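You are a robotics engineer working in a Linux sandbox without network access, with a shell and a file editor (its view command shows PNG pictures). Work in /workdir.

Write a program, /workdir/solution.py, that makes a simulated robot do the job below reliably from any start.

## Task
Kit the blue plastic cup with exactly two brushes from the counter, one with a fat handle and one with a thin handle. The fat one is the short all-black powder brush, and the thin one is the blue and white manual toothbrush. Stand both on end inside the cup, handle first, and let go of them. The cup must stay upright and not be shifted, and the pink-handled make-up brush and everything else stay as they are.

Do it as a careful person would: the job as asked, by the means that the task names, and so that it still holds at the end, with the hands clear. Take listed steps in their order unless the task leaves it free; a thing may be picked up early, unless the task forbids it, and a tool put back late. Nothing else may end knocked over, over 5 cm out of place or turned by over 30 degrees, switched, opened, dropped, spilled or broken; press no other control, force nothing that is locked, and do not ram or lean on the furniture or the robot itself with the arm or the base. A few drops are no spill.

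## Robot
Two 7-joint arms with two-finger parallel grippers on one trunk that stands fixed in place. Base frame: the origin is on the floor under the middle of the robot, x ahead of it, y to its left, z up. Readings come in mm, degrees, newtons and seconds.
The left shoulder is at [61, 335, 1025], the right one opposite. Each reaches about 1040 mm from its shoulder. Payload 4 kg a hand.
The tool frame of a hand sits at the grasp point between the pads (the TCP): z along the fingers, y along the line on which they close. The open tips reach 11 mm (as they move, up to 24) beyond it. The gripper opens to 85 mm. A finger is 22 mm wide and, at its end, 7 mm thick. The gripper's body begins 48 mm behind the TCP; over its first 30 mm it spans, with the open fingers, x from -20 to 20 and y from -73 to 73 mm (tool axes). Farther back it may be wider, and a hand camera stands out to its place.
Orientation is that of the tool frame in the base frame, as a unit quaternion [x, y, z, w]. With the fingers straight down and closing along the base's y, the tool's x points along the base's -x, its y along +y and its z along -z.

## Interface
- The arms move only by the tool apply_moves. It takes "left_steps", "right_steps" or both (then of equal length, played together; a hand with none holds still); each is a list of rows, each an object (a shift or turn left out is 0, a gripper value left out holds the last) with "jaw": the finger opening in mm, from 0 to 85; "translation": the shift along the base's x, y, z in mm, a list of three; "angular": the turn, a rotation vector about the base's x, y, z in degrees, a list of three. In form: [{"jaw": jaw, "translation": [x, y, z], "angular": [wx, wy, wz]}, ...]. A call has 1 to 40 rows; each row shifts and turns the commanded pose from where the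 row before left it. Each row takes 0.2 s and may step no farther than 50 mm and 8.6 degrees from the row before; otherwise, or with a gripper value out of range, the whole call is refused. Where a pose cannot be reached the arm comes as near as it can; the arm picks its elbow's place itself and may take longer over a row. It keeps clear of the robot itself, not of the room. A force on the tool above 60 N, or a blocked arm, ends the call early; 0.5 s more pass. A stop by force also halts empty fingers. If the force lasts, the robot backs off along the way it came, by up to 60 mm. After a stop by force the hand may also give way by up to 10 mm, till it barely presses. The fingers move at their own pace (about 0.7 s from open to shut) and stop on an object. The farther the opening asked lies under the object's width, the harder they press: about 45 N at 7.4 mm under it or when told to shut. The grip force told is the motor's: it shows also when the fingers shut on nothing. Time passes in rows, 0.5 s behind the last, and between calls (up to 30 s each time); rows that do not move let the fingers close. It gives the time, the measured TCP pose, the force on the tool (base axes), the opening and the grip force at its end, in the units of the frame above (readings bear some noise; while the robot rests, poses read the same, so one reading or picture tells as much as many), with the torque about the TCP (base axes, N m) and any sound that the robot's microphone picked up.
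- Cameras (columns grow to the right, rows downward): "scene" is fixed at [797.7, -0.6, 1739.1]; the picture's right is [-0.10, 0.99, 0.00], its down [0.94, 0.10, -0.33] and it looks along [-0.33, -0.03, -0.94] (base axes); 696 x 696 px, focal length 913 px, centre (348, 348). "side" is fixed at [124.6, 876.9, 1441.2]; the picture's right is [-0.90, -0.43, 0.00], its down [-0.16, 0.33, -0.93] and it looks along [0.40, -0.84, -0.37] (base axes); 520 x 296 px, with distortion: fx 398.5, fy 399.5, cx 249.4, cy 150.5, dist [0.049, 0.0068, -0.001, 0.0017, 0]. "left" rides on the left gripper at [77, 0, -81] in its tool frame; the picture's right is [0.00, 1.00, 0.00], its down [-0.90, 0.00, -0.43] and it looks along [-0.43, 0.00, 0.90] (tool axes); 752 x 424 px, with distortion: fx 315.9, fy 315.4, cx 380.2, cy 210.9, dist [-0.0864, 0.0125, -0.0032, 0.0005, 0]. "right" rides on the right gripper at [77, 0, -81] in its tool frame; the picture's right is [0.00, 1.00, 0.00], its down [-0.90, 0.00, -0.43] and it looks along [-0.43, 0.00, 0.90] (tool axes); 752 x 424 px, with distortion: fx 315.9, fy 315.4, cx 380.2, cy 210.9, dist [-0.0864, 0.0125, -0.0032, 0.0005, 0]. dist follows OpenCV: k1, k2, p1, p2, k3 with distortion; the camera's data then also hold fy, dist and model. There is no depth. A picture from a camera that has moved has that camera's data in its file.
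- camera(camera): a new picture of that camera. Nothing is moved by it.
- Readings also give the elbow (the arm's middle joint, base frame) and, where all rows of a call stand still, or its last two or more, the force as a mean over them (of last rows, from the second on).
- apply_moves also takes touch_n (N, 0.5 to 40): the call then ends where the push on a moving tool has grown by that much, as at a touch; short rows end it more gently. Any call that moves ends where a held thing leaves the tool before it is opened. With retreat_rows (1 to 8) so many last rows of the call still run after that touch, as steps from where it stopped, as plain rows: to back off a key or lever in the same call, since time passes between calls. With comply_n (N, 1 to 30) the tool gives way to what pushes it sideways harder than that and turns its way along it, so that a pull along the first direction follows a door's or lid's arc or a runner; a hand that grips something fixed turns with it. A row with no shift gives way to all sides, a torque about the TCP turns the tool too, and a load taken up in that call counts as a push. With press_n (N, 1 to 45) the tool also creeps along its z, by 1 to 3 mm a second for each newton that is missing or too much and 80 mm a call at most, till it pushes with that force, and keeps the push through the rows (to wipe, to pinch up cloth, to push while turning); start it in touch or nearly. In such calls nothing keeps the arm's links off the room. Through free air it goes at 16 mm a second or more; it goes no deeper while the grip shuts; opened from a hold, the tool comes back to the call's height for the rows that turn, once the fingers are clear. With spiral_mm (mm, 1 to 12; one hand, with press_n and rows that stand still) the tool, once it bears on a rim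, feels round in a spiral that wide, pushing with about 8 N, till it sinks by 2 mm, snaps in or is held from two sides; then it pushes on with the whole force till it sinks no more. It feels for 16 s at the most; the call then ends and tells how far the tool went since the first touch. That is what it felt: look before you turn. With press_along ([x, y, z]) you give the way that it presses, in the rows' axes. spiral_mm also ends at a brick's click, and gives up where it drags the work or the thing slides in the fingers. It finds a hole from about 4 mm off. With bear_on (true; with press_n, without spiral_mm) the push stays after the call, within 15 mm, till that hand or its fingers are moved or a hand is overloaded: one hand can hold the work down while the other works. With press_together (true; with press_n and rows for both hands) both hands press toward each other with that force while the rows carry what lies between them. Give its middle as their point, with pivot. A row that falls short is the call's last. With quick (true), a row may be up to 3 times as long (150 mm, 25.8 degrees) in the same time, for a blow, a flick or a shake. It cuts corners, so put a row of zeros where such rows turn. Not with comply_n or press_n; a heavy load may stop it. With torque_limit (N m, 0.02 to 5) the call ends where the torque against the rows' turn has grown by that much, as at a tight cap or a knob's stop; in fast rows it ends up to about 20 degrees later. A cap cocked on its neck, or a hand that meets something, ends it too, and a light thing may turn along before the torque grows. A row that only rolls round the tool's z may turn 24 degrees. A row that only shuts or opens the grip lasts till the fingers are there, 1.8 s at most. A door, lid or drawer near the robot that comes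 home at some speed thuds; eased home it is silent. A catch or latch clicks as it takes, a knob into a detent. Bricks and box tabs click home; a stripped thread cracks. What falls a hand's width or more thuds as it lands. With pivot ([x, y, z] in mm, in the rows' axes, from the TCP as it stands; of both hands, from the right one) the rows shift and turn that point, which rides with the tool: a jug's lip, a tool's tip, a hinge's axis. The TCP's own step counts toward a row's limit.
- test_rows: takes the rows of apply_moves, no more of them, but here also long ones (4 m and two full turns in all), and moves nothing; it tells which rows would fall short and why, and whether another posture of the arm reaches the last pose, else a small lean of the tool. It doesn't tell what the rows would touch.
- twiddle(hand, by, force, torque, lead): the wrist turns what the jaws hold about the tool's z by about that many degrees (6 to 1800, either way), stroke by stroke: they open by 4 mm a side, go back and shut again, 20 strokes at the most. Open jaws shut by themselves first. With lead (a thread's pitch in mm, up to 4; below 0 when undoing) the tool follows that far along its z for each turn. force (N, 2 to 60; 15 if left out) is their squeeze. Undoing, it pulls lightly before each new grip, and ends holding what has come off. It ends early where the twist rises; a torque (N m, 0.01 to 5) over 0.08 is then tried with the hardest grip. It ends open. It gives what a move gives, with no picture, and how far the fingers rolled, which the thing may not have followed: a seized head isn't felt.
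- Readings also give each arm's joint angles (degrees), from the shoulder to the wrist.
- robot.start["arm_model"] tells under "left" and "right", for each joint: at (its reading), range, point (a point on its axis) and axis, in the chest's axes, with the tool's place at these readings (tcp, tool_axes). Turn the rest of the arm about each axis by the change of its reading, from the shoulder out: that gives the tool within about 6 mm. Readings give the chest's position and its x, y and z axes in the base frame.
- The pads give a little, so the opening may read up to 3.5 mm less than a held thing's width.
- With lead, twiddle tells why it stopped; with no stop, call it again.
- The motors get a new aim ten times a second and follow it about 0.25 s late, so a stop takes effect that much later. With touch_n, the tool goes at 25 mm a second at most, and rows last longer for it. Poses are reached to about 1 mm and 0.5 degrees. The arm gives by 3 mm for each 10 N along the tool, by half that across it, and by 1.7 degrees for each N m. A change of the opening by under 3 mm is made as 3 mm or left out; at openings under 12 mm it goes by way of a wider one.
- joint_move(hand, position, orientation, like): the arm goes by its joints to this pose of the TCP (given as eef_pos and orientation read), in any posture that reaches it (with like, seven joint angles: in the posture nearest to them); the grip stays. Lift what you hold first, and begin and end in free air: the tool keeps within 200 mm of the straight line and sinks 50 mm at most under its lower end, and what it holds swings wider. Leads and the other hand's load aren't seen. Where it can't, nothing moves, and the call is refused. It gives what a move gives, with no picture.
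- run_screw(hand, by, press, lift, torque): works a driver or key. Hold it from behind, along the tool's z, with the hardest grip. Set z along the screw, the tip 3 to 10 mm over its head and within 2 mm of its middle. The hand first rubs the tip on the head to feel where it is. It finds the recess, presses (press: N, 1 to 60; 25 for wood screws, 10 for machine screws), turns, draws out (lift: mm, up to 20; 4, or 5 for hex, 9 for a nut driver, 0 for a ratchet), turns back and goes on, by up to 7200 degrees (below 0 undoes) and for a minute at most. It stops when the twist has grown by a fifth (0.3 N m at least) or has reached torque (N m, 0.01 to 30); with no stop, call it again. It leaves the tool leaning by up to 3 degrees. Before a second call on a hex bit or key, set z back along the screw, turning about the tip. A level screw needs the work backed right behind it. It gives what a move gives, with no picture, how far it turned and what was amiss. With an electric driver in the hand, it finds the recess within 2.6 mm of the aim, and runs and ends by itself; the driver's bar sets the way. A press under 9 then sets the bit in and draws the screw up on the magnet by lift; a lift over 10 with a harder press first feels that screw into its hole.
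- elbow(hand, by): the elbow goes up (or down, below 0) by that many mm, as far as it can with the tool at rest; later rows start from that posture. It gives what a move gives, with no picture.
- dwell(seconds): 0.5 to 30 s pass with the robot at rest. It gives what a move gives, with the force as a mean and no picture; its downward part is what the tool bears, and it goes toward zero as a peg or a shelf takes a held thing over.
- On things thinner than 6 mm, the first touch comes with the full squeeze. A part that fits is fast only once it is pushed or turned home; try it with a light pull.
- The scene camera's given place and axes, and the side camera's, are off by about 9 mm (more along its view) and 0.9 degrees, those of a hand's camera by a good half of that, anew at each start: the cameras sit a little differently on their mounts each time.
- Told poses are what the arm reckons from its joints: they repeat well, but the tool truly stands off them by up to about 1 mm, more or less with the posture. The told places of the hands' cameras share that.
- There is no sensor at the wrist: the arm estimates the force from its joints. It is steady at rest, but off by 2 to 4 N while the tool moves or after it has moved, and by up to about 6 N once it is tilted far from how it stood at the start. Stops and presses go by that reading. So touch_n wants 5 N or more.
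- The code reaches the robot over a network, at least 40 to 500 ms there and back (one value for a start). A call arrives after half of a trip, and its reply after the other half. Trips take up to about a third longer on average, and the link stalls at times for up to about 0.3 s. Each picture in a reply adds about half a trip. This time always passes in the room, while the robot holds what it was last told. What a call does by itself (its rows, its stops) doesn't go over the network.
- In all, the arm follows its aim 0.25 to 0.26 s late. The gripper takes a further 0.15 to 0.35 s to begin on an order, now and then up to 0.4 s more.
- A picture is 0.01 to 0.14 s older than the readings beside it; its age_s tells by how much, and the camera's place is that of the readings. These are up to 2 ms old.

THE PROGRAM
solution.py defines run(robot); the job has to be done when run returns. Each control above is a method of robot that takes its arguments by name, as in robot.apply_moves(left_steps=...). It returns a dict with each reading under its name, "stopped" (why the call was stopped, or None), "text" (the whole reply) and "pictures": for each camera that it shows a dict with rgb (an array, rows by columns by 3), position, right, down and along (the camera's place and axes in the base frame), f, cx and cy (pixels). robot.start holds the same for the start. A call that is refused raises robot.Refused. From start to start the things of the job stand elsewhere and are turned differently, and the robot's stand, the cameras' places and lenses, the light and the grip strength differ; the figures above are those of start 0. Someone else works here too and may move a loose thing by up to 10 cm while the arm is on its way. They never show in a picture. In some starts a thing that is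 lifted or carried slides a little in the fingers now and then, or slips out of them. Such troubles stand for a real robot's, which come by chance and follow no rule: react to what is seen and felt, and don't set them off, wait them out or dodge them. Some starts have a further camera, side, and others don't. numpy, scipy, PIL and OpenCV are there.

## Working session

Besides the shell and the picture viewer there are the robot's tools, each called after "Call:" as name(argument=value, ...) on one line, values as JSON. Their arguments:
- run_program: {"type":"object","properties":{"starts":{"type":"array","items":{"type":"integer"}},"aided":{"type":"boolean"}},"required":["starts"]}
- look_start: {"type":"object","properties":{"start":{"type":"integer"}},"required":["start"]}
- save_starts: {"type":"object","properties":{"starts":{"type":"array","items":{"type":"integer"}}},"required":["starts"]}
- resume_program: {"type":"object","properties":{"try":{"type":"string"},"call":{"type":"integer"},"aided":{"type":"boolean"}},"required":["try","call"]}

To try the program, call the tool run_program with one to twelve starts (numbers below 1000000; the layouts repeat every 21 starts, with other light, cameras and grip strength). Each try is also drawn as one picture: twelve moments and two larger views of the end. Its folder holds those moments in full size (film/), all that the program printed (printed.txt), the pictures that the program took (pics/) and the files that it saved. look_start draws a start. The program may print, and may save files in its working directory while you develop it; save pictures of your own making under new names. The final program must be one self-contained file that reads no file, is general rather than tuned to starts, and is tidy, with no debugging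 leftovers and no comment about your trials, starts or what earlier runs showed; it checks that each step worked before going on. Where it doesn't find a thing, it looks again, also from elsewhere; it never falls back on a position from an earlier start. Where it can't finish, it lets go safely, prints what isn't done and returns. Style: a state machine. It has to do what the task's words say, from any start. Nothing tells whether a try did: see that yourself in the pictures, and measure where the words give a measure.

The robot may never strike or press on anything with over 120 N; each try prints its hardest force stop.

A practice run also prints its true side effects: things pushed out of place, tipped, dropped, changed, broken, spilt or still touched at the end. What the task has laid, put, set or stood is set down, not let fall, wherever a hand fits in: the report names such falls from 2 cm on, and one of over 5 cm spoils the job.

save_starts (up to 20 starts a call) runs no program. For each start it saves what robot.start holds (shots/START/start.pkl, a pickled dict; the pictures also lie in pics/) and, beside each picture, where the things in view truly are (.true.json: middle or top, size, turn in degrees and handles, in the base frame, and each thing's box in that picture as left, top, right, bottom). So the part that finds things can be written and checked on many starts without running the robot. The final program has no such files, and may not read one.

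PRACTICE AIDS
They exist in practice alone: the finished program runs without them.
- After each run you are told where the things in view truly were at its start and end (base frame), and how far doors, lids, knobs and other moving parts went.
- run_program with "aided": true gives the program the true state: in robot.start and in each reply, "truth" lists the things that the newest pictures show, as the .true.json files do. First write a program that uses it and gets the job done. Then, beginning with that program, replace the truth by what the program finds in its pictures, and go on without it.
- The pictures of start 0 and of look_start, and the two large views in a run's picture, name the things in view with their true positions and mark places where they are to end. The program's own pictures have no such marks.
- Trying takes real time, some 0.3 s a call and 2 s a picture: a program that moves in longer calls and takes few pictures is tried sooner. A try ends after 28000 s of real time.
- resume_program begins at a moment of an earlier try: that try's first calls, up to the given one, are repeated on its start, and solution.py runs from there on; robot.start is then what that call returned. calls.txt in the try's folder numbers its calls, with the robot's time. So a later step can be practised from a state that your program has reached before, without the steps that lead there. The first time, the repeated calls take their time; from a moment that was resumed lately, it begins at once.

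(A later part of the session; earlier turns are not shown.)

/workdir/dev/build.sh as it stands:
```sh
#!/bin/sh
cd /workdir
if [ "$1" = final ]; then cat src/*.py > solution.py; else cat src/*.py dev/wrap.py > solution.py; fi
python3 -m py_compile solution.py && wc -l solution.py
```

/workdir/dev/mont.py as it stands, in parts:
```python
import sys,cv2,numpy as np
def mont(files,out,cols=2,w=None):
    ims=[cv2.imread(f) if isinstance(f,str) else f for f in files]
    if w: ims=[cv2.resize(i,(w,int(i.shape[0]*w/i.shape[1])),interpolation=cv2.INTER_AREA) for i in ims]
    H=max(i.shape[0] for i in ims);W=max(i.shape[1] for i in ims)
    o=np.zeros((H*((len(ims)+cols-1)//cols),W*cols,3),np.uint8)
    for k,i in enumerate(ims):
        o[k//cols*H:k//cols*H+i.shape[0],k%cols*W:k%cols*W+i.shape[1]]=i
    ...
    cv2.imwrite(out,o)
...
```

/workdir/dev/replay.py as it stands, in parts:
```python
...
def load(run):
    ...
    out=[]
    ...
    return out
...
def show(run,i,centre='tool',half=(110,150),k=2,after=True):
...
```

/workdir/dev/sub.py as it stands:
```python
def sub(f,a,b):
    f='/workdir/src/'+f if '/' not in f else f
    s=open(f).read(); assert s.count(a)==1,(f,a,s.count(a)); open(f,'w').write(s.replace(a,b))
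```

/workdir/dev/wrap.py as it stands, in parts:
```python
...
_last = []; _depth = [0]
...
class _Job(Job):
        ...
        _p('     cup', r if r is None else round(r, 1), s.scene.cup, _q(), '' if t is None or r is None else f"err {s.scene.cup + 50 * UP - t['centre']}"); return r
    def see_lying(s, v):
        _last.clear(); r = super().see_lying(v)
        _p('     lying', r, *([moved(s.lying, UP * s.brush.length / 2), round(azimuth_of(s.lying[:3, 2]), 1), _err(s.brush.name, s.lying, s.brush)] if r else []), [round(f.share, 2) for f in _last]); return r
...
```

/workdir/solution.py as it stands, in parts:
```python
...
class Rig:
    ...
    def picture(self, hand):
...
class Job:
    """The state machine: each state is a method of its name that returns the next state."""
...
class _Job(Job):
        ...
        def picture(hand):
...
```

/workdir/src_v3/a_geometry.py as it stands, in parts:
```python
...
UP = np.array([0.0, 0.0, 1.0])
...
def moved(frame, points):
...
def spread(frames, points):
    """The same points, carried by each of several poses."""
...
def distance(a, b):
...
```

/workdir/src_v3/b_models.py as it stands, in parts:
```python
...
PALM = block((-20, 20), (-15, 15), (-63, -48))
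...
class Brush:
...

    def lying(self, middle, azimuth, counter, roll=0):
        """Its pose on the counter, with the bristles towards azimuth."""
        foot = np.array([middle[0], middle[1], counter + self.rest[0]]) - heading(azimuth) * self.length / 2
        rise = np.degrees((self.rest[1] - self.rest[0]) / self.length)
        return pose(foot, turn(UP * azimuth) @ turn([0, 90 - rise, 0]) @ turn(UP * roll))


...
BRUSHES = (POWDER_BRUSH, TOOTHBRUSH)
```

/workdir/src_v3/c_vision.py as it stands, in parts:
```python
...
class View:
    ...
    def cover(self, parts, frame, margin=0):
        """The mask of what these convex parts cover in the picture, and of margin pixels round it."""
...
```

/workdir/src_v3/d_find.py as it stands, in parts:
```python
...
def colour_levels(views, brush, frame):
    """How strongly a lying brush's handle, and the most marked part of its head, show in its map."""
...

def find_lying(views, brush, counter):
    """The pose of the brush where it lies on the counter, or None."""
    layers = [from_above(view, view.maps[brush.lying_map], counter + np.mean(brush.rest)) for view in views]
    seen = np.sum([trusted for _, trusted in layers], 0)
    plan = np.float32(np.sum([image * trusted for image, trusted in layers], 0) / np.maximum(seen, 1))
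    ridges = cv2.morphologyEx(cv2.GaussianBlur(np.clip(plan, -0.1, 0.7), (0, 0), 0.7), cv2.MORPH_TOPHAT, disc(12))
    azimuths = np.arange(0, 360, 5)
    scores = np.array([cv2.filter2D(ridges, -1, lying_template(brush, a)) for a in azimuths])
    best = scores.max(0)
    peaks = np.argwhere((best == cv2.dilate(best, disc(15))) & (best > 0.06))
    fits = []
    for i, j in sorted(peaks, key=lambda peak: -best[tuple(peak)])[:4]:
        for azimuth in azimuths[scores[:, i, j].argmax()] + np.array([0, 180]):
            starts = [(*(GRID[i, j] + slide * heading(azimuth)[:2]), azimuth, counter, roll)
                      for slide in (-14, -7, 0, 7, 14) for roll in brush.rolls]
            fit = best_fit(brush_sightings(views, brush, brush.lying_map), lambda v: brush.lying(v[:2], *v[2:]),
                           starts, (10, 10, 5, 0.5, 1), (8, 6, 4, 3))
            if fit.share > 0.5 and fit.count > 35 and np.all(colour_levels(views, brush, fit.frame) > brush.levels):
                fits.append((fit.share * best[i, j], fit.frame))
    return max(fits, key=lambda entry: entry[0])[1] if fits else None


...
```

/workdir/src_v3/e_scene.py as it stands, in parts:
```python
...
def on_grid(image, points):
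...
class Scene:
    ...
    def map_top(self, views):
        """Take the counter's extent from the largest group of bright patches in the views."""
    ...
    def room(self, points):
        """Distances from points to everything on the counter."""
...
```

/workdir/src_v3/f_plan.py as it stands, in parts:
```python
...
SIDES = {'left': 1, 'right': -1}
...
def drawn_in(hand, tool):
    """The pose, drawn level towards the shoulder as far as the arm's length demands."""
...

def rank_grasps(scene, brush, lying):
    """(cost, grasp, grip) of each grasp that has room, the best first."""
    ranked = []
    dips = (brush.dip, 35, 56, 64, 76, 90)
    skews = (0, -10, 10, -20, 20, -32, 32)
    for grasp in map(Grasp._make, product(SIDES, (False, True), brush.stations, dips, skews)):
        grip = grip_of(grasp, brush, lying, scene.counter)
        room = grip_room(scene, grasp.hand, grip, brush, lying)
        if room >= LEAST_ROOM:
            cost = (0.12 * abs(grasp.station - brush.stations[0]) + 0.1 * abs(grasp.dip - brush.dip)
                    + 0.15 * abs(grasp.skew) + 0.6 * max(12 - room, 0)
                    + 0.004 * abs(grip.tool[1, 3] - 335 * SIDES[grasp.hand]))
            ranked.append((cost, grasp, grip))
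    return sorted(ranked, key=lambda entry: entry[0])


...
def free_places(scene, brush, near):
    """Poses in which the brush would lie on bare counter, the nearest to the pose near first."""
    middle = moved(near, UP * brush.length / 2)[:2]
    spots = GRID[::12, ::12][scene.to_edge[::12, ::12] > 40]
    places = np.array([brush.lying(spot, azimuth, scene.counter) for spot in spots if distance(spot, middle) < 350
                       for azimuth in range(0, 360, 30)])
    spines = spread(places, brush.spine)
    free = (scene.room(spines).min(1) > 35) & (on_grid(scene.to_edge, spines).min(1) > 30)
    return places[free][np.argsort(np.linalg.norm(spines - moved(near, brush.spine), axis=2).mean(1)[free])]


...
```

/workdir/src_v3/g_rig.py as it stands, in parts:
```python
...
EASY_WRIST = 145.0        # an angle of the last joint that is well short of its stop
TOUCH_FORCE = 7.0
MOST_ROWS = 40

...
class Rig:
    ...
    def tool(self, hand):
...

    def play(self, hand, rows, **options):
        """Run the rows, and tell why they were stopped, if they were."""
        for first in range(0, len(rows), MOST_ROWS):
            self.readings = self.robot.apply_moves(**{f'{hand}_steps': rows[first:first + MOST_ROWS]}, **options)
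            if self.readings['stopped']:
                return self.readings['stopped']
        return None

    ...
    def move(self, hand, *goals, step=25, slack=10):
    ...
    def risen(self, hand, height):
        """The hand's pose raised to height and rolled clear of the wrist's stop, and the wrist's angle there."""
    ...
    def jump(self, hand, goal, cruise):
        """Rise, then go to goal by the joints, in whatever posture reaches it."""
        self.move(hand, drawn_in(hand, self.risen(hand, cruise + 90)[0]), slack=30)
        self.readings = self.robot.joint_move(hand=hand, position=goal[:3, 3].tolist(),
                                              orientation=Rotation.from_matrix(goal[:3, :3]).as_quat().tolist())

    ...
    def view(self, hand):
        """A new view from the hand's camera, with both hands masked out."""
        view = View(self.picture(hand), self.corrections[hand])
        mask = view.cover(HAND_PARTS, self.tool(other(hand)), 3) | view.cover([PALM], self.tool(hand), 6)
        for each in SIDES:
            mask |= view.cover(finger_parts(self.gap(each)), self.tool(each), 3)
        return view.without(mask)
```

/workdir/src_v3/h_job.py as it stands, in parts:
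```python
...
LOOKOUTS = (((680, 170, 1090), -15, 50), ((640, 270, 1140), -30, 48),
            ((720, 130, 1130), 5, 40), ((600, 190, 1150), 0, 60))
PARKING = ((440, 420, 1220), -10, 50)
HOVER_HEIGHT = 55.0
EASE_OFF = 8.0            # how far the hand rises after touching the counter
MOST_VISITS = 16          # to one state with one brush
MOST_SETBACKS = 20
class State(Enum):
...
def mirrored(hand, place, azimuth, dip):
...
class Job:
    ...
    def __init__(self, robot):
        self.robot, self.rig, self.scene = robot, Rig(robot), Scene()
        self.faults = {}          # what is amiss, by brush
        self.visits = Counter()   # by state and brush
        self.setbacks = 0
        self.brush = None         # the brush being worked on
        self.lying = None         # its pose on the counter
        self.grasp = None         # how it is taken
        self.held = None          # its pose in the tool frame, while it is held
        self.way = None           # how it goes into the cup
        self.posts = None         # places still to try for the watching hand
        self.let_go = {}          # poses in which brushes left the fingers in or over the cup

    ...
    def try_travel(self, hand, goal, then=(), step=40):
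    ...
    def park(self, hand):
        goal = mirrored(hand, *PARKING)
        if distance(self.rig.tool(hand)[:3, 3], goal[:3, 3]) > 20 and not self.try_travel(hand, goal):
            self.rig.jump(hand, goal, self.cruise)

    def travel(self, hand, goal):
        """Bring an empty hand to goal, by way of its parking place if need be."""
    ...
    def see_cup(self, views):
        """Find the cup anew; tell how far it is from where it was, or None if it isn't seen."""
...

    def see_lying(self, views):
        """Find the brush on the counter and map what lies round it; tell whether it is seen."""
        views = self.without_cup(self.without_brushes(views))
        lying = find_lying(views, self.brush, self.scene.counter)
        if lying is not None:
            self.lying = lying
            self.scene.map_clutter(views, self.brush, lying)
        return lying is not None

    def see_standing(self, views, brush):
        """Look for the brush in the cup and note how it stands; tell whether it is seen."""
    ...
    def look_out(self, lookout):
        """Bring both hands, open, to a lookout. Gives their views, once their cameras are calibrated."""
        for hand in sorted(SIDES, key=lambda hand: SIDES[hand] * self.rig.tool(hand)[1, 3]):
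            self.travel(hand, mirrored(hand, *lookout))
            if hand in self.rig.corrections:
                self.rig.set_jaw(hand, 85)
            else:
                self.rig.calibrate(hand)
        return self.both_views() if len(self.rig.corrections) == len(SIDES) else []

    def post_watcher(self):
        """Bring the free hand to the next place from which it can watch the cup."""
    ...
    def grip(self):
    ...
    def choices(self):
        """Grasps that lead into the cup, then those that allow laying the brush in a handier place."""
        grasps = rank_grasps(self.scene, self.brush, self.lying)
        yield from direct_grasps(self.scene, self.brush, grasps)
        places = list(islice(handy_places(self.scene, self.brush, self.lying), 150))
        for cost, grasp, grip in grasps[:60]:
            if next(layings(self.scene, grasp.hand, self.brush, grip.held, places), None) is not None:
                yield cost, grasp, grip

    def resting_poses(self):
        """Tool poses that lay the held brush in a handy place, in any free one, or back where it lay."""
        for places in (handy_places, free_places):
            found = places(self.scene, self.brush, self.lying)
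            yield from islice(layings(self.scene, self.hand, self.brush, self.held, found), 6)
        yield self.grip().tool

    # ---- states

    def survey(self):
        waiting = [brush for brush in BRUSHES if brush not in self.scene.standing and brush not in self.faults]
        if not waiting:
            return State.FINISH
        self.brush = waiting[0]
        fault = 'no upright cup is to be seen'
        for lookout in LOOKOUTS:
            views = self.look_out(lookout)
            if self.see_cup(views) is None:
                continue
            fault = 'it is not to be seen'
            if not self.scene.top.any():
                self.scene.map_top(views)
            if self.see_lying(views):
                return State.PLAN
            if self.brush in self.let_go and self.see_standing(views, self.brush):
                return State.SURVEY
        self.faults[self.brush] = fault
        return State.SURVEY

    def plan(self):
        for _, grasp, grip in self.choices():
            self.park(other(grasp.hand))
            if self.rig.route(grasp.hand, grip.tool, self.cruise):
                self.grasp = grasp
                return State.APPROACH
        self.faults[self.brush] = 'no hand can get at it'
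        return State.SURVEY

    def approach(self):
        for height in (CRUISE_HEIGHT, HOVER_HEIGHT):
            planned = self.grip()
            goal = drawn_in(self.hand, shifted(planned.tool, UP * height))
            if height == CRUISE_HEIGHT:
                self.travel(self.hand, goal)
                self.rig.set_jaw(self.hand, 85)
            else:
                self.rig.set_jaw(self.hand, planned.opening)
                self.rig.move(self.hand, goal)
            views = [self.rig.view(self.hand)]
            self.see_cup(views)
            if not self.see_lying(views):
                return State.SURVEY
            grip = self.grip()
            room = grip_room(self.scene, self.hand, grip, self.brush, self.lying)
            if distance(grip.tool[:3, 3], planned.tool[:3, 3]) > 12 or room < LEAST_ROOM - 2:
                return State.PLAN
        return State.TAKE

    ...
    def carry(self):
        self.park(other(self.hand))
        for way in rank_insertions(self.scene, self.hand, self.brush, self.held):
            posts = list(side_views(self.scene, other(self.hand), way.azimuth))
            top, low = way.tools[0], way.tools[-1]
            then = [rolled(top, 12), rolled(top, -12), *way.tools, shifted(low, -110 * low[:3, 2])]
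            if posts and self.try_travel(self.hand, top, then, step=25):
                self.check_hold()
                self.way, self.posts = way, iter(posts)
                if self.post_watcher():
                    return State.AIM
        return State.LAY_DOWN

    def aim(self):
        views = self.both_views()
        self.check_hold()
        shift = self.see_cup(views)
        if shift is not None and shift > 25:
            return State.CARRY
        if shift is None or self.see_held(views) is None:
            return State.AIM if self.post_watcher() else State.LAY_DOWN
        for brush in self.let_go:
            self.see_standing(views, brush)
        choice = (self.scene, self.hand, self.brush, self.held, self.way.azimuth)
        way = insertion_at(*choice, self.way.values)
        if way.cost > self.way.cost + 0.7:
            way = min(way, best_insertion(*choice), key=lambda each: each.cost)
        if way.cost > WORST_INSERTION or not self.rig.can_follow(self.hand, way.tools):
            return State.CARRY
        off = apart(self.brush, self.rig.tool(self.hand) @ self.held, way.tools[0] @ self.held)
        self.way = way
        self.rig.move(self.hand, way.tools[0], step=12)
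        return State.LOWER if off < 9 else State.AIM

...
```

```bash
cd /workdir && python3 - <<'E'
import cv2,numpy as np,glob
a=[cv2.imread(f) for f in ['start0/pics/000_scene.png']]
s=cv2.imread('start0/pics/000_side.png')
print(a[0].shape,s.shape)
print(sorted(glob.glob('runs/014_start122/*'))); print(sorted(glob.glob('runs/014_start122/film/*')))
f=sorted(glob.glob('runs/014_start122/film/*'))
im=cv2.imread(f[2]); print(im.shape)
H=696
o=[a[0],cv2.resize(im,None,fx=H/im.shape[0],fy=H/im.shape[0])]
cv2.imwrite('view/m.png',np.hstack(o))
E
python3 - <<'E'
import pickle,numpy as np
d=pickle.load(open('/workdir/shots/0/start.pkl','rb'))
m=d['arm_model']
for h in m:
    print(h, m[h] if not isinstance(m[h],dict) else {k:v for k,v in m[h].items()})
E
ls dev; cat dev/base.py
```

```text
(696, 696, 3) (296, 520, 3)
['runs/014_start122/calls.txt', 'runs/014_start122/dev.txt', 'runs/014_start122/film', 'runs/014_start122/film.png', 'runs/014_start122/log.pkl', 'runs/014_start122/pics', 'runs/014_start122/printed.txt', 'runs/014_start122/solution.py']
['runs/014_start122/film/00_0s.png', 'runs/014_start122/film/01_39s.png', 'runs/014_start122/film/02_64s.png', 'runs/014_start122/film/03_99s.png', 'runs/014_start122/film/04_135s.png', 'runs/014_start122/film/05_207s.png', 'runs/014_start122/film/06_276s.png', 'runs/014_start122/film/07_393s.png', 'runs/014_start122/film/08_488s.png', 'runs/014_start122/film/09_673s.png', 'runs/014_start122/film/10_789s.png', 'runs/014_start122/film/11_912s.png']
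(400, 640, 3)
left {'at': [12.11, 5.62, -23.89, 80.22, 2.27, 94.58, 144.27], 'range': [[-175.0, 175.0], [-126.0, 126.0], [-175.0, 175.0], [2.0, 145.0], [-175.0, 175.0], [-117.0, 117.0], [-175.0, 175.0]], 'point': [[60.0, 330.0, -128.4], [61.1, 335.3, 0.0], [82.6, 337.2, 209.4], [99.0, 327.7, 419.0], [264.0, 201.3, 436.1], [349.6, 139.5, 444.7], [349.6, 139.2, 277.2]], 'axis': [[0.0, 0.0, -1.0], [0.2098, 0.9777, 0.0], [0.0957, -0.0205, 0.9952], [0.5859, 0.8094, -0.0396], [0.8093, -0.5818, 0.0809], [0.5837, 0.812, -0.0002], [0.0007, -0.0007, -1.0]], 'slides': [False, False, False, False, False, False, False], 'tcp': [349.7, 139.1, 135.2], 'tool_axes': [[-1.0, -0.0002, -0.0007], [-0.0002, 1.0, -0.0007], [0.0007, -0.0007, -1.0]]}
right {'at': [-33.38, 19.21, -72.05, 86.22, 18.3, 87.7, 141.67], 'range': [[-175.0, 175.0], [-126.0, 126.0], [-175.0, 175.0], [2.0, 145.0], [-175.0, 175.0], [-117.0, 117.0], [-175.0, 175.0]], 'point': [[60.0, -330.0, -128.4], [57.0, -334.5, 0.0], [111.3, -377.9, 198.7], [165.5, -411.2, 399.3], [324.9, -277.0, 393.2], [407.8, -211.1, 389.0], [407.9, -210.9, 221.6]], 'axis': [[0.0, 0.0, 1.0], [0.5502, 0.835, 0.0], [-0.2748, 0.1811, -0.9443], [-0.5805, 0.7516, 0.3131], [-0.7829, -0.6209, 0.039], [-0.6214, 0.7835, -0.0007], [-0.0013, -0.0001, 1.0]], 'slides': [False, False, False, False, False, False, False], 'tcp': [408.1, -210.9, 79.5], 'tool_axes': [[-1.0, -0.0015, -0.0013], [-0.0015, 1.0, 0.0001], [0.0013, 0.0001, -1.0]]}
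base.py
brief.sh
build.sh
cal.pkl
mont.py
replay.py
solution_dev_backup.py
sub.py
survey.py
t1.py
t10.py
t11.py
t12.py
t13.py
t14.py
t15.py
t16.py
t17.py
t18.py
t19.py
t2.pkl
t2.py
t20.py
t21.py
t22.py
t23.py
t24.py
t25.py
t2b.py
t3.py
t4.py
t5.py
t6.py
t7.py
t8.py
t9.py
unused.py
wrap.py
x1.py
x2.py
x3.py
x4.py
x5.py
x6.py
xlib.py
import sys,glob,pickle,time
for f in sorted(glob.glob('/workdir/src/*.py')): exec(compile(open(f).read(),f,'exec'))
sys.path.insert(0,'/workdir/dev')
from mont import mont
np.set_printoptions(precision=2,suppress=True,linewidth=170)
def shots(run):
    out=[];last=None
    for tag,r in pickle.load(open(run+'/log.pkl','rb')):
        if 'left_eef_pos' in r: last=r
        for c,p in r.get('pictures',{}).items(): out.append((c,p,last,{t['name']:t for t in r.get('truth',[])}))
    return out
def draw(im,view,parts,frame,col,k=1,org=(0,0)):
    pts,n=outline(view,parts,frame,spacing=3)
    for u in view.distort(view.project(moved(frame,pts))):
        q=(u-org+0.5)*k-0.5
        cv2.circle(im,(int(round(q[0]*16)),int(round(q[1]*16))),int(16*max(0.6,0.3*k)),col,-1,cv2.LINE_AA,4)
def zoom(p,x0,y0,x1,y1,k,g=0.6):
    im=(255*(p['rgb'][y0:y1,x0:x1,::-1]/255.)**g).astype(np.uint8)
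    return cv2.resize(im,None,fx=k,fy=k,interpolation=cv2.INTER_CUBIC)
def calib(pairs):
    s=[]
    for p,gap in pairs:
        v=View(p); v.frame=v.to_camera=np.eye(4); s.append((v,finger_parts(gap)[:10]))
    T=np.linalg.inv(CAMERA_IN_TOOL)
    f=best_fit(s,'dark',lambda x: pose(x[:3],turn(x[3:]))@T,[(a,b,c,0,0,0) for a in(-4,4) for b in(-4,4) for c in(-10,0,10)],[3.5,3.5,7,.3,.3,.3],(20,12,8,5,3,2,2),prior=np.zeros(6))
    return np.linalg.inv(pose(f.values[:3],turn(f.values[3:]))),f
def tcp(r,h): return pose(r[h+'_eef_pos'],Rotation.from_quat(r[h+'_orientation']).as_matrix())
```

View /workdir/view/m.png

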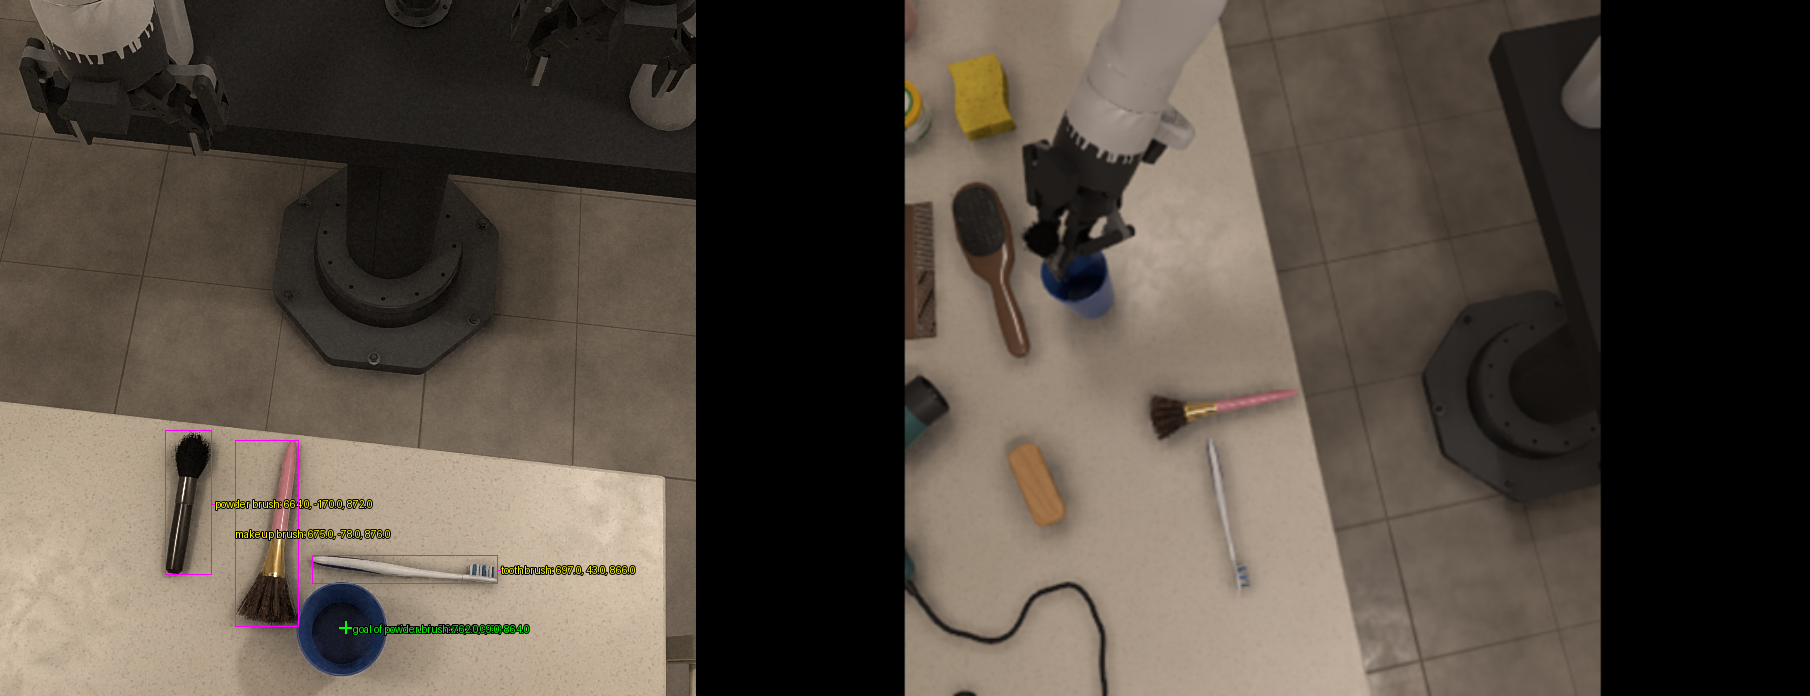

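```bash
cd /workdir && python3 - <<'E'
import cv2,numpy as np,glob
f=sorted(glob.glob('shots/*/pics/*side*.png'))
print(len(f),f[:3])
o=[(255*(cv2.resize(cv2.imread(x),(520,296))/255.)**0.7).astype(np.uint8) for x in f[:9]]
cv2.imwrite('view/m.png',np.vstack([np.hstack(o[k:k+3]) for k in range(0,9,3)]))
E
```

```text
40 ['shots/0/pics/000_side.png', 'shots/1/pics/000_side.png', 'shots/10/pics/000_side.png']
```

View /workdir/view/m.png

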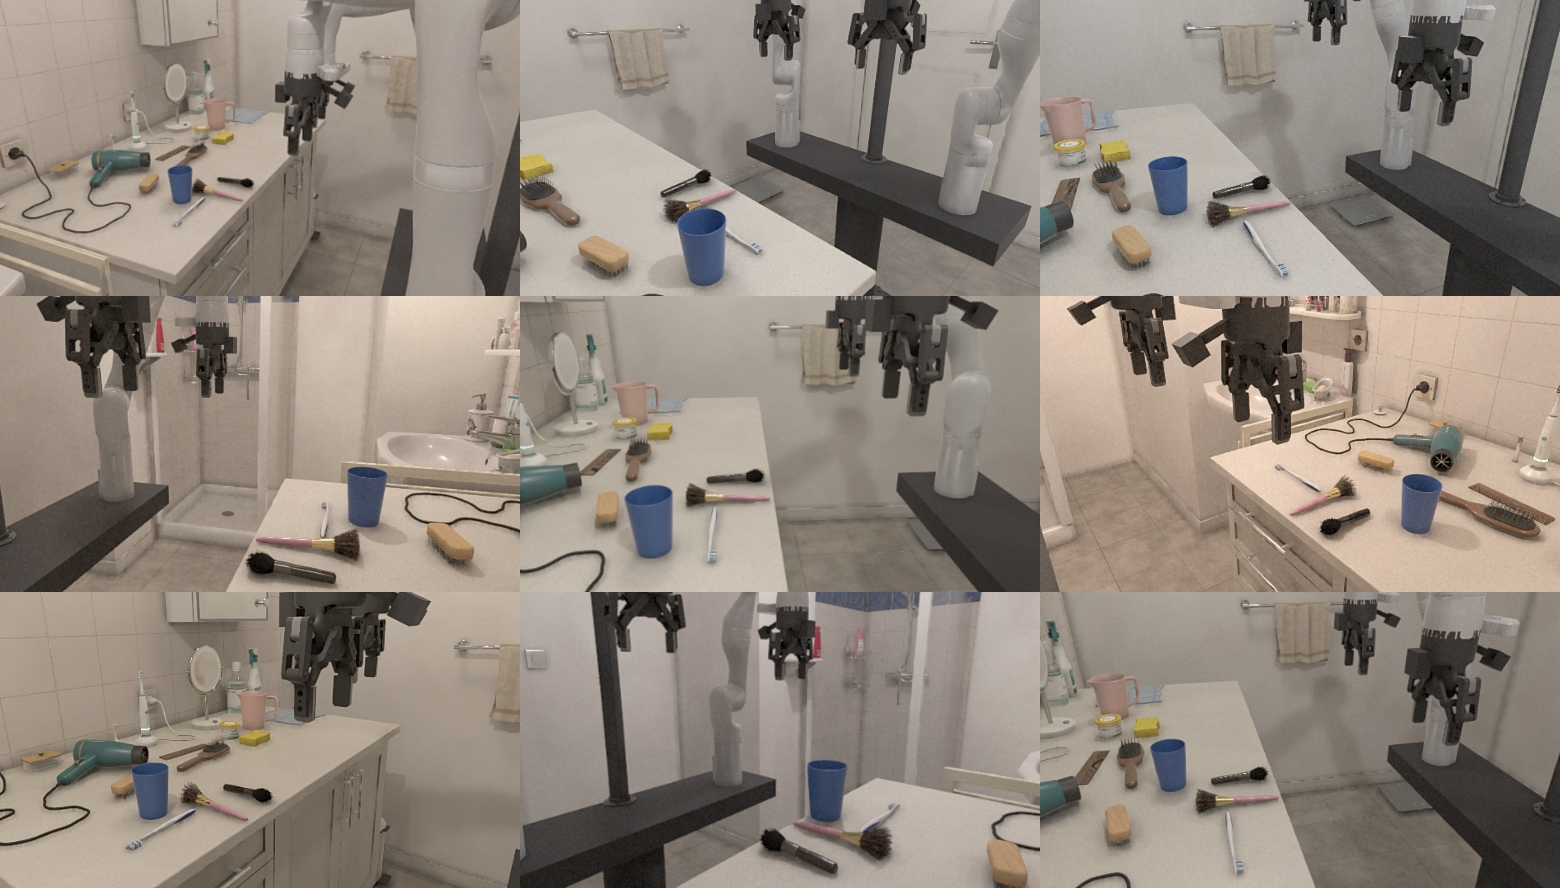

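```bash
cd /workdir && python3 - <<'E'
exec(open('dev/sub.py').read())
# palm mask
sub('g_rig.py',"view.cover([PALM], self.tool(hand), 6)","view.cover([PALM - 4 * UP], self.tool(hand), 6)")
# expected pose in find_lying
sub('b_models.py','''    def lying(self, middle, azimuth, counter, roll=0):''','''    def travel(self, a, b):
        """How far its axis moves, on average, from pose a to pose b."""
        return np.linalg.norm(spread(a, self.spine) - spread(b, self.spine), axis=-1).mean(-1)

    def lying(self, middle, azimuth, counter, roll=0):''')
sub('d_find.py','''def find_lying(views, brush, counter):
    """The pose of the brush where it lies on the counter, or None."""''','''def find_lying(views, brush, counter, known=None):
    """The pose of the brush where it lies on the counter, or None. In a known pose its head need not show."""''')
sub('d_find.py','''            if fit.share > 0.5 and fit.count > 35 and np.all(colour_levels(views, brush, fit.frame) > brush.levels):
                fits.append''','''            handle, head = colour_levels(views, brush, fit.frame) > brush.levels
            unmoved = known is not None and brush.travel(known, fit.frame) < 6
            if fit.share > 0.5 and fit.count > 35 and handle and (head or unmoved):
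                fits.append''')
sub('h_job.py','''    def see_lying(self, views):
''','''    def see_lying(self, views, known=None):
''')
sub('h_job.py',"find_lying(views, self.brush, self.scene.counter)","find_lying(views, self.brush, self.scene.counter, known)")
sub('h_job.py','''            if not self.see_lying(views):
                return State.SURVEY
''','''            if not self.see_lying(views, self.lying):
                return self.look_again('it is not to be seen from close by')
''')
sub('/workdir/dev/wrap.py','''    def see_lying(s, v):
        _last.clear(); r = super().see_lying(v)''','''    def see_lying(s, v, k=None):
        _last.clear(); r = super().see_lying(v, k)''')
# places
sub('f_plan.py','''    """Poses in which the brush would lie on bare counter, the nearest to the pose near first."""''','''    """Poses in which the brush would lie on bare counter: first those by the pose near and well inside the edge."""''')
sub('f_plan.py','''    free = (scene.room(spines).min(1) > 35) & (on_grid(scene.to_edge, spines).min(1) > 30)
    return places[free][np.argsort(np.linalg.norm(spines - moved(near, brush.spine), axis=2).mean(1)[free])]
''','''    to_edge = on_grid(scene.to_edge, spines).min(1)
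    free = (scene.room(spines).min(1) > 35) & (to_edge > 30)
    costs = brush.travel(near, places) + 2 * np.maximum(70 - to_edge, 0)
    return places[free][np.argsort(costs[free])]
''')
# failed grasps
sub('f_plan.py','''def rank_grasps(scene, brush, lying):
    """(cost, grasp, grip) of each grasp that has room, the best first."""''','''def rank_grasps(scene, brush, lying, failed):
    """(cost, grasp, grip) of each grasp that has room, the best first. Likeness to failed ones counts against it."""''')
sub('f_plan.py','''                    + 0.004 * abs(grip.tool[1, 3] - 335 * SIDES[grasp.hand]))
''','''                    + 0.004 * abs(grip.tool[1, 3] - 335 * SIDES[grasp.hand])
                    + 0.9 * sum(a == b for earlier in failed for a, b in zip(grasp, earlier)))
''')
sub('h_job.py',"rank_grasps(self.scene, self.brush, self.lying)","rank_grasps(self.scene, self.brush, self.lying, self.failed[self.brush])")
sub('h_job.py','''        self.setbacks = 0
''','''        self.misses = Counter()   # looks that led nowhere, by brush
        self.setbacks = 0
        self.failed = {brush: [] for brush in BRUSHES}    # grasps that led nowhere
''')
sub('h_job.py','''    # ---- states
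''','''    def look_again(self, fault):
        """Survey from the next lookout; after two rounds of them, note the fault and leave the brush."""
        self.misses[self.brush] += 1
        if self.misses[self.brush] >= 2 * len(LOOKOUTS):
            self.faults[self.brush] = fault
        return State.SURVEY

    def regrasp(self):
        """Note that the grasp leads nowhere, and lay the brush down to take it anew."""
        self.failed[self.brush].append(self.grasp)
        return State.LAY_DOWN

    # ---- states
''')
sub('h_job.py','''        fault = 'no upright cup is to be seen'
        for lookout in LOOKOUTS:
            views = self.look_out(lookout)
            if self.see_cup(views) is None:
                continue
            fault = 'it is not to be seen'
            if not self.scene.top.any():
                self.scene.map_top(views)
            if self.see_lying(views):
                return State.PLAN
            if self.brush in self.let_go and self.see_standing(views, self.brush):
                return State.SURVEY
        self.faults[self.brush] = fault
        return State.SURVEY
''','''        views = self.look_out(LOOKOUTS[self.misses[self.brush] % len(LOOKOUTS)])
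        if self.see_cup(views) is None:
            return self.look_again('no upright cup is to be seen')
        if not self.scene.top.any():
            self.scene.map_top(views)
        if self.see_lying(views):
            return State.PLAN
        if self.brush in self.let_go and self.see_standing(views, self.brush):
            return State.SURVEY
        return self.look_again('it is not to be seen')
''')
sub('h_job.py','''        self.faults[self.brush] = 'no hand can get at it'
        return State.SURVEY
''','''        return self.look_again('no hand can get at it')
''')
sub('h_job.py','''                    return State.AIM
        return State.LAY_DOWN
''','''                    return State.AIM
        return self.regrasp()
''')
sub('h_job.py',"return State.AIM if self.post_watcher() else State.LAY_DOWN","return State.AIM if self.post_watcher() else self.regrasp()")
sub('h_job.py',"MOST_VISITS = 16  ","MOST_VISITS = 24  ")
# posture
sub('h_job.py',"PARKING = ((440, 420, 1220), -10, 50)","PARKING = ((560, 600, 1170), -5, 35)")
sub('g_rig.py','''TOUCH_FORCE = 7.0
''','''PLAIN_POSTURE = [0, 20, 0, 90, 0, 30, 0]
TOUCH_FORCE = 7.0
''')
sub('g_rig.py','''    def play(self''','''    def twisted(self, hand):
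        """Whether one of the arm's rolling joints has gone far towards its stop."""
        return np.abs(self.readings[f'{hand}_joint angles'][::2]).max() > 90

    def play(self''')
sub('g_rig.py','''        """Rise, then go to goal by the joints, in whatever posture reaches it."""
        self.move(hand, drawn_in(hand, self.risen(hand, cruise + 90)[0]), slack=30)
        self.readings = self.robot.joint_move(hand=hand, position=goal[:3, 3].tolist(),
''','''        """Rise, then go to goal by the joints, into a plain posture."""
        self.move(hand, drawn_in(hand, self.risen(hand, cruise + 90)[0]), slack=30)
        self.readings = self.robot.joint_move(hand=hand, position=goal[:3, 3].tolist(), like=PLAIN_POSTURE,
''')
sub('h_job.py','''        goal = mirrored(hand, *PARKING)
        if distance(self.rig.tool(hand)[:3, 3], goal[:3, 3]) > 20 and not self.try_travel(hand, goal):
''','''        """Bring an empty hand out of the way, and its arm into a plain posture."""
        goal = mirrored(hand, *PARKING)
        there = distance(self.rig.tool(hand)[:3, 3], goal[:3, 3]) < 20 or self.try_travel(hand, goal)
        if not there or self.rig.twisted(hand):
''')
sub('h_job.py','''            self.travel(hand, mirrored(hand, *lookout))
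''','''            self.travel(hand, mirrored(hand, *lookout))
            if self.rig.twisted(hand):
                self.park(hand)
                self.travel(hand, mirrored(hand, *lookout))
''')
E
dev/build.sh; python3 - <<'E'
import pickle,numpy as np
for run in ('014_start122','012_start116','012_start108','014_start124'):
    L=pickle.load(open(f'/workdir/runs/{run}/log.pkl','rb'))
    print(run)
    seen=0
    for n,k,r in L:
        if n!='apply_moves': continue
        for h,s in(('left',1),('right',-1)):
            if np.linalg.norm(np.array(r[h+'_eef_pos'])-(680,170*s,1090))<4 and np.abs(r[h+'_joint angles'][::2]).max()>90 and seen<3:
                print('  ',h,r['t'],r[h+'_joint angles']); seen+=1
E
head -5 runs/014_start122/calls.txt
```

```text
1517 solution.py
014_start122
   left 420.1 [165.8, -22.1, 143.7, 89.2, 23.6, 33.6, -15.2]
   left 421.9 [165.8, -22.2, 143.7, 89.1, 23.6, 33.6, -15.2]
   left 425.5 [165.8, -22.2, 143.7, 89.1, 23.6, 33.6, -15.2]
012_start116
   left 127.8 [146.9, -49.0, 86.4, 89.5, -101.6, -65.1, 130.3]
   left 131.7 [146.9, -49.0, 86.4, 89.5, -101.7, -65.2, 130.3]
   left 146.2 [146.9, -49.0, 86.4, 89.5, -101.7, -65.2, 130.3]
012_start108
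   left 87.0 [-146.1, -22.1, -146.6, 87.3, -30.5, 36.8, 27.0]
   left 90.3 [-146.1, -22.1, -146.6, 87.3, -30.5, 36.8, 27.0]
   left 105.7 [-146.1, -22.2, -146.5, 87.2, -30.5, 36.8, 27.0]
014_start124
   right 98.5 [56.8, 30.1, 67.8, 89.3, 126.7, -46.1, -139.5]
   right 101.9 [56.7, 30.1, 67.8, 89.3, 126.6, -46.2, -139.5]
1 0.2 s test_rows
2 6.0 s apply_moves
3 7.6 s apply_moves
4 7.9 s camera
5 9.8 s apply_moves
```

```bash
cd /workdir && for p in "014_start122 420.1" "012_start116 127.8" "012_start108 87.0" "014_start124 98.5"; do set -- $p; grep " $2 s" runs/$1/calls.txt | head -2; done
cat src/*.py > solution.py; cat >> solution.py <<'E'

def run(robot):
    job = Job(robot); rig = job.rig
    jm = robot.joint_move
    for hand in SIDES:
        print(hand, 'before', rig.readings[hand + '_joint angles'], rig.twisted(hand), rig.readings['t'])
        try:
            job.park(hand)
        except Exception as e:
            print('EXC', e)
        print(hand, 'parked', rig.readings[hand + '_joint angles'], rig.readings[hand + '_eef_pos'], rig.readings[hand + '_elbow'], rig.readings['t'], rig.readings['text'][:200])
    for hand in SIDES:
        for lo in LOOKOUTS:
            job.travel(hand, mirrored(hand, *lo))
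            print(hand, 'lookout', rig.readings[hand + '_joint angles'], rig.readings['t'])
        job.park(hand)
        print(hand, 'parked', rig.readings[hand + '_joint angles'], rig.readings[hand + '_eef_pos'], rig.readings[hand + '_elbow'], rig.readings['t'])
E
```

```text
201 420.1 s apply_moves
63 127.8 s apply_moves
55 87.0 s apply_moves
56 87.0 s test_rows
55 98.5 s apply_moves
```

Call:
resume_program(try="012_start108", call=55, aided=true)

```text
start 108: the program ran to its end; ended at 125 s after 26 calls; force stops 0; side effects: none; picture: runs/015_start108/film.png
truly, at the start (base frame, mm): toothbrush middle [747.0, 93.0, 866.0], turned -11.0 degrees; beaker top [681.0, 44.0, 864.0], turned -178.0 degrees; powder brush middle [714.0, -120.0, 872.0], turned -91.0 degrees; plastic cup middle [681.0, 44.0, 910.0], turned -178.0 degrees
truly, at the end (base frame, mm): toothbrush middle [747.0, 93.0, 866.0], turned -11.0 degrees; beaker top [681.0, 44.0, 864.0], turned -178.0 degrees; powder brush middle [684.0, 49.0, 925.0], turned 130.0 degrees
truly, parts that move: top vanity drawer slides from 0 (shut) to 575 (open) mm: 0 at the start, 0 to 0 on the way, 0 at the end; second vanity drawer slides from 0 (shut) to 575 (open) mm: 0 at the start, 0 to 0 on the way, 0 at the end
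left before [-146.1, -22.1, -146.6, 87.3, -30.5, 36.8, 27.0] True 87.0
left parked [-73.4, 13.6, -29.2, 94.8, -50.7, 46.6, 79.7] [560.1, 600.4, 1169.4] [82.0, 423.9, 1434.1] 94.5 t: 94.5
left_eef_pos: [560.1, 600.4, 1169.4]
left_orientation: [0.885, -0.04, 0.463, 0.022]
left_force: [-1.1, -1.0, 2.0]
left_moment: [0.02, 0.34, -0.11]
left_finger_gap: 85.1
left_grip_force: 0.2
le
right before [49.5, -28.8, 44.5, 100.2, 16.4, 60.5, 5.8] False 94.5
right parked [73.7, -40.5, 83.1, 96.8, 23.9, 36.3, 19.8] [559.6, -599.5, 1169.7] [-5.0, -590.9, 1348.9] 96.9 t: 96.9
left_eef_pos: [560.2, 600.0, 1170.0]
left_orientation: [0.885, -0.041, 0.463, 0.023]
left_force: [-1.2, -0.5, 1.6]
left_mean force: [-1.36, -0.5, 1.7]
left_moment: [0.05, 0.24, -0.08]
left_fin
left lookout [3.5, 20.6, -15.2, 87.2, 11.0, 33.3, -8.2] 100.5
left lookout [-44.3, 20.4, -53.9, 87.7, -2.1, 41.5, 29.1] 102.6
left lookout [39.6, 24.4, 19.4, 81.0, 26.3, 33.3, -46.4] 105.3
left lookout [26.9, 13.0, 9.3, 80.2, 8.5, 58.6, -20.9] 107.3
left parked [-30.0, 11.5, 24.4, 95.6, -62.9, 56.8, 86.5] [560.5, 601.0, 1170.3] [132.2, 378.1, 1437.0] 110.8
right lookout [156.6, -25.8, 127.5, 89.4, 38.9, 37.5, -27.1] 114.5
right lookout [120.3, -29.5, 99.5, 90.2, 21.4, 43.8, 11.3] 116.5
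right lookout [175.4, -30.3, 131.4, 81.6, 70.7, 52.0, -71.3] 119.3
right lookout [150.9, -23.7, 108.6, 81.3, 42.9, 68.3, -44.1] 121.3
right parked [76.6, -49.3, 74.7, 96.8, 43.4, 42.2, 4.6] [560.2, -601.1, 1168.8] [-2.9, -639.1, 1304.2] 124.7
```

Call:
resume_program(try="012_start116", call=63, aided=true)

```text
start 116: the program ran to its end; ended at 186 s after 28 calls; force stops 0; side effects: none; picture: runs/016_start116/film.png
truly, at the start (base frame, mm): toothbrush middle [697.0, 43.0, 866.0], turned -11.0 degrees; beaker top [771.0, 63.0, 864.0], turned 48.0 degrees; powder brush middle [664.0, -170.0, 872.0], turned -91.0 degrees; makeup brush middle [675.0, -78.0, 876.0], turned 0.0 degrees
truly, at the end (base frame, mm): toothbrush middle [697.0, 43.0, 866.0], turned -11.0 degrees; beaker top [771.0, 63.0, 864.0], turned 48.0 degrees; powder brush middle [777.0, 69.0, 926.0], turned 129.0 degrees
truly, parts that move: top vanity drawer slides from 0 (shut) to 575 (open) mm: 0 at the start, 0 to 0 on the way, 0 at the end; second vanity drawer slides from 0 (shut) to 575 (open) mm: 0 at the start, 0 to 0 on the way, 0 at the end
left before [146.9, -49.0, 86.4, 89.5, -101.6, -65.1, 130.3] True 127.8
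left parked [-71.3, 13.1, -26.7, 94.9, -51.3, 46.8, 79.7] [560.1, 600.0, 1169.5] [84.0, 420.1, 1435.0] 142.2 t: 142.2
left_eef_pos: [560.1, 600.0, 1169.5]
left_orientation: [0.886, -0.038, 0.462, 0.021]
left_force: [0.4, -3.4, 3.7]
left_moment: [0.48, 0.3, 0.33]
left_finger_gap: 85.1
left_grip_force: 0.1
lef
right before [7.9, -16.0, 28.7, 99.2, -14.2, 61.0, 35.2] False 142.2
right parked [-70.4, 12.9, -25.7, 94.6, -50.8, 47.4, 79.1] [559.8, -600.1, 1170.1] [85.1, -418.1, 1435.0] 151.6 t: 151.6
left_eef_pos: [560.1, 600.0, 1169.9]
left_orientation: [0.886, -0.038, 0.462, 0.021]
left_force: [-0.2, -4.6, 0.3]
left_moment: [0.54, -0.16, 0.5]
left_finger_gap: 85.1
left_grip_force: 0.0
l
left lookout [3.7, 20.6, -14.6, 87.2, 9.7, 33.2, -6.5] 155.9
left lookout [-44.3, 20.3, -53.6, 87.8, -3.3, 41.4, 29.8] 158.7
left lookout [39.9, 24.7, 19.4, 80.6, 27.6, 34.3, -47.6] 162.2
left lookout [26.2, 12.9, 8.5, 80.4, 8.3, 58.3, -20.6] 164.8
left parked [-29.2, 11.4, 25.4, 96.1, -63.4, 56.6, 86.8] [560.0, 600.7, 1169.9] [132.2, 377.1, 1436.9] 169.0
right lookout [4.6, 20.4, -13.5, 87.6, 9.8, 32.7, -7.0] 173.2
right lookout [-44.2, 20.4, -53.4, 87.6, -3.4, 41.6, 30.1] 176.1
right lookout [40.2, 24.5, 19.9, 81.2, 27.3, 33.4, -47.6] 179.4
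right lookout [26.7, 13.0, 9.1, 80.2, 8.3, 58.5, -20.8] 182.1
right parked [-29.4, 11.4, 25.0, 95.8, -62.9, 56.6, 86.7] [560.5, -600.5, 1170.1] [132.1, -376.9, 1437.0] 186.3
```

Call:
resume_program(try="014_start124", call=55, aided=true)

```text
start 124: the program ran to its end; ended at 153 s after 28 calls; force stops 0; side effects: none; picture: runs/017_start124/film.png
truly, at the start (base frame, mm): toothbrush middle [747.0, 93.0, 866.0], turned -11.0 degrees; beaker top [852.0, -211.0, 864.0], turned 2.0 degrees; powder brush middle [714.0, -120.0, 872.0], turned -91.0 degrees
truly, at the end (base frame, mm): toothbrush middle [747.0, 93.0, 866.0], turned -11.0 degrees; beaker top [852.0, -211.0, 864.0], turned 2.0 degrees; powder brush middle [861.0, -207.0, 926.0], turned 108.0 degrees
truly, parts that move: top vanity drawer slides from 0 (shut) to 575 (open) mm: 0 at the start, 0 to 0 on the way, 0 at the end; second vanity drawer slides from 0 (shut) to 575 (open) mm: 0 at the start, 0 to 0 on the way, 0 at the end
left before [11.1, -16.7, 30.4, 99.5, -12.8, 60.3, 34.2] False 98.5
left parked [-70.4, 12.9, -25.6, 94.9, -51.4, 47.1, 79.5] [559.9, 599.8, 1170.2] [85.0, 418.2, 1435.9] 107.2 t: 107.2
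left_eef_pos: [559.9, 599.8, 1170.2]
left_orientation: [0.886, -0.037, 0.461, 0.02]
left_force: [1.7, 3.4, -0.8]
left_moment: [-0.33, 0.03, -0.41]
left_finger_gap: 85.3
left_grip_force: 0.0
l
right before [56.7, 30.1, 67.8, 89.3, 126.7, -46.2, -139.5] True 107.2
right parked [-72.0, 13.2, -27.6, 94.8, -50.8, 46.7, 79.0] [560.4, -600.2, 1170.1] [83.1, -420.1, 1435.1] 122.8 t: 122.8
left_eef_pos: [560.0, 599.9, 1169.9]
left_orientation: [0.886, -0.037, 0.461, 0.02]
left_force: [0.2, 2.7, -0.7]
left_moment: [-0.33, -0.02, -0.38]
left_finger_gap: 85.3
left_grip_force: 0.0

left lookout [4.1, 20.4, -14.0, 87.6, 9.3, 32.6, -6.4] 126.6
left lookout [-43.7, 20.3, -52.9, 87.3, -3.2, 42.1, 29.8] 129.0
left lookout [39.9, 24.7, 19.2, 80.8, 27.6, 34.1, -47.5] 131.9
left lookout [26.1, 13.0, 8.5, 80.1, 8.1, 58.5, -20.8] 134.1
left parked [-28.7, 11.4, 25.9, 96.3, -63.8, 56.6, 87.4] [560.7, 600.8, 1170.4] [132.0, 377.1, 1437.0] 137.8
right lookout [3.8, 20.6, -14.6, 87.4, 10.3, 32.9, -6.9] 141.5
right lookout [-44.4, 20.4, -53.6, 87.6, -3.3, 41.9, 30.0] 143.9
right lookout [39.9, 24.8, 19.2, 80.6, 27.7, 34.3, -47.8] 146.7
right lookout [26.2, 13.0, 8.6, 80.0, 8.2, 58.8, -21.0] 149.0
right parked [-28.9, 11.4, 25.7, 96.2, -63.7, 56.8, 87.7] [560.3, -599.8, 1169.9] [132.0, -377.2, 1437.0] 152.7
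```

```bash
cd /workdir && python3 - <<'E'
exec(open('dev/sub.py').read())
sub('h_job.py',"PARKING = ((560, 600, 1170), -5, 35)","PARKING = ((710, 540, 1135), 12, 43)")
E
cat src/*.py > solution.py; cat >> solution.py <<'E'

def run(robot):
    job = Job(robot); rig = job.rig
    for hand in SIDES:
        print(hand, 'before', rig.readings[hand + '_joint angles'], rig.twisted(hand), rig.readings['t'])
        try:
            job.park(hand)
        except Exception as e:
            print('EXC', e)
        print(hand, 'parked', rig.readings[hand + '_joint angles'], rig.readings[hand + '_eef_pos'], rig.readings[hand + '_elbow'], rig.readings['t'])
    for hand in SIDES:
        for lo in LOOKOUTS:
            job.travel(hand, mirrored(hand, *lo))
            print(hand, 'lookout', rig.readings[hand + '_joint angles'], rig.readings['t'])
            job.park(hand)
            print(hand, 'parked', rig.readings[hand + '_joint angles'], rig.readings[hand + '_eef_pos'], rig.readings[hand + '_elbow'], rig.readings['t'])
        rig.picture(hand)
E
```

```text
(no output)
```

Call:
resume_program(try="014_start124", call=55, aided=true)

```text
start 124: the program ran to its end; ended at 169 s after 40 calls; force stops 0; side effects: none; picture: runs/018_start124/film.png
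truly, at the start (base frame, mm): toothbrush middle [747.0, 93.0, 866.0], turned -11.0 degrees; beaker top [852.0, -211.0, 864.0], turned 2.0 degrees; powder brush middle [714.0, -120.0, 872.0], turned -91.0 degrees
truly, at the end (base frame, mm): toothbrush middle [747.0, 93.0, 866.0], turned -11.0 degrees; beaker top [852.0, -211.0, 864.0], turned 2.0 degrees; powder brush middle [861.0, -207.0, 926.0], turned 108.0 degrees; yellow sponge middle [950.0, -480.0, 873.0]; rinsing jug middle [1047.0, -629.0, 925.0], turned -145.0 degrees; lid middle [1050.0, -470.0, 908.0], turned -90.0 degrees; plastic cup middle [852.0, -211.0, 910.0], turned 2.0 degrees; clay mask jar middle [1050.0, -470.0, 885.0], turned -90.0 degrees
truly, parts that move: top vanity drawer slides from 0 (shut) to 575 (open) mm: 0 at the start, 0 to 0 on the way, 0 at the end
left before [11.1, -16.7, 30.4, 99.5, -12.8, 60.3, 34.2] False 98.5
left parked [3.5, 23.2, 36.7, 82.7, -40.4, 36.8, 36.9] [709.9, 539.7, 1134.9] [229.9, 326.0, 1409.9] 101.5
right before [56.7, 30.1, 67.8, 89.3, 126.6, -46.2, -139.5] True 101.5
right parked [-16.9, 21.2, 6.1, 81.9, -17.8, 31.7, 21.1] [709.9, -540.0, 1134.9] [203.9, -380.0, 1417.1] 115.3
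left lookout [37.9, 21.2, 34.2, 88.8, -27.0, 35.4, 21.9] 118.7
left parked [4.3, 23.4, 38.2, 82.7, -41.7, 37.3, 37.8] [709.7, 540.2, 1135.8] [231.0, 324.1, 1409.0] 122.3
left lookout [12.4, 13.3, 24.1, 89.6, -41.1, 50.4, 58.6] 125.1
left parked [3.9, 23.3, 37.7, 82.9, -42.0, 37.0, 38.1] [710.0, 540.4, 1135.5] [229.8, 324.9, 1410.0] 127.9
left lookout [63.0, 32.8, 61.2, 81.6, -19.0, 32.9, -12.3] 131.6
left parked [3.5, 23.2, 37.2, 83.0, -41.8, 36.8, 38.6] [709.9, 541.0, 1135.8] [229.9, 326.1, 1410.0] 135.2
left lookout [55.1, 16.1, 48.4, 80.8, -7.2, 58.9, -9.3] 138.6
left parked [3.2, 23.3, 37.0, 82.5, -41.5, 37.4, 38.1] [709.9, 540.7, 1135.9] [230.0, 327.0, 1410.1] 142.0
right lookout [15.8, 19.4, 2.2, 88.3, -2.2, 32.0, 2.0] 145.6
right parked [-17.4, 21.3, 5.4, 81.7, -17.7, 31.9, 21.3] [710.1, -540.0, 1134.6] [204.0, -381.0, 1417.1] 149.1
right lookout [-17.0, 13.8, -13.7, 88.5, -27.7, 45.5, 48.8] 152.0
right parked [-17.7, 21.2, 5.1, 81.7, -17.1, 31.8, 20.4] [710.2, -541.0, 1135.5] [203.8, -382.1, 1416.9] 154.7
right lookout [47.9, 26.1, 31.8, 80.6, 16.8, 33.0, -40.1] 158.3
right parked [-18.6, 21.1, 4.2, 82.5, -18.3, 30.7, 22.0] [710.1, -541.1, 1134.6] [201.8, -384.0, 1417.0] 161.9
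right lookout [22.6, 13.3, 3.7, 79.4, 10.0, 59.4, -22.3] 165.3
right parked [-16.5, 21.0, 6.6, 82.2, -18.3, 31.3, 21.3] [709.9, -539.9, 1135.3] [204.0, -378.0, 1417.1] 168.7
```

```bash
cd /workdir && dev/build.sh
```

```text
1517 solution.py
```

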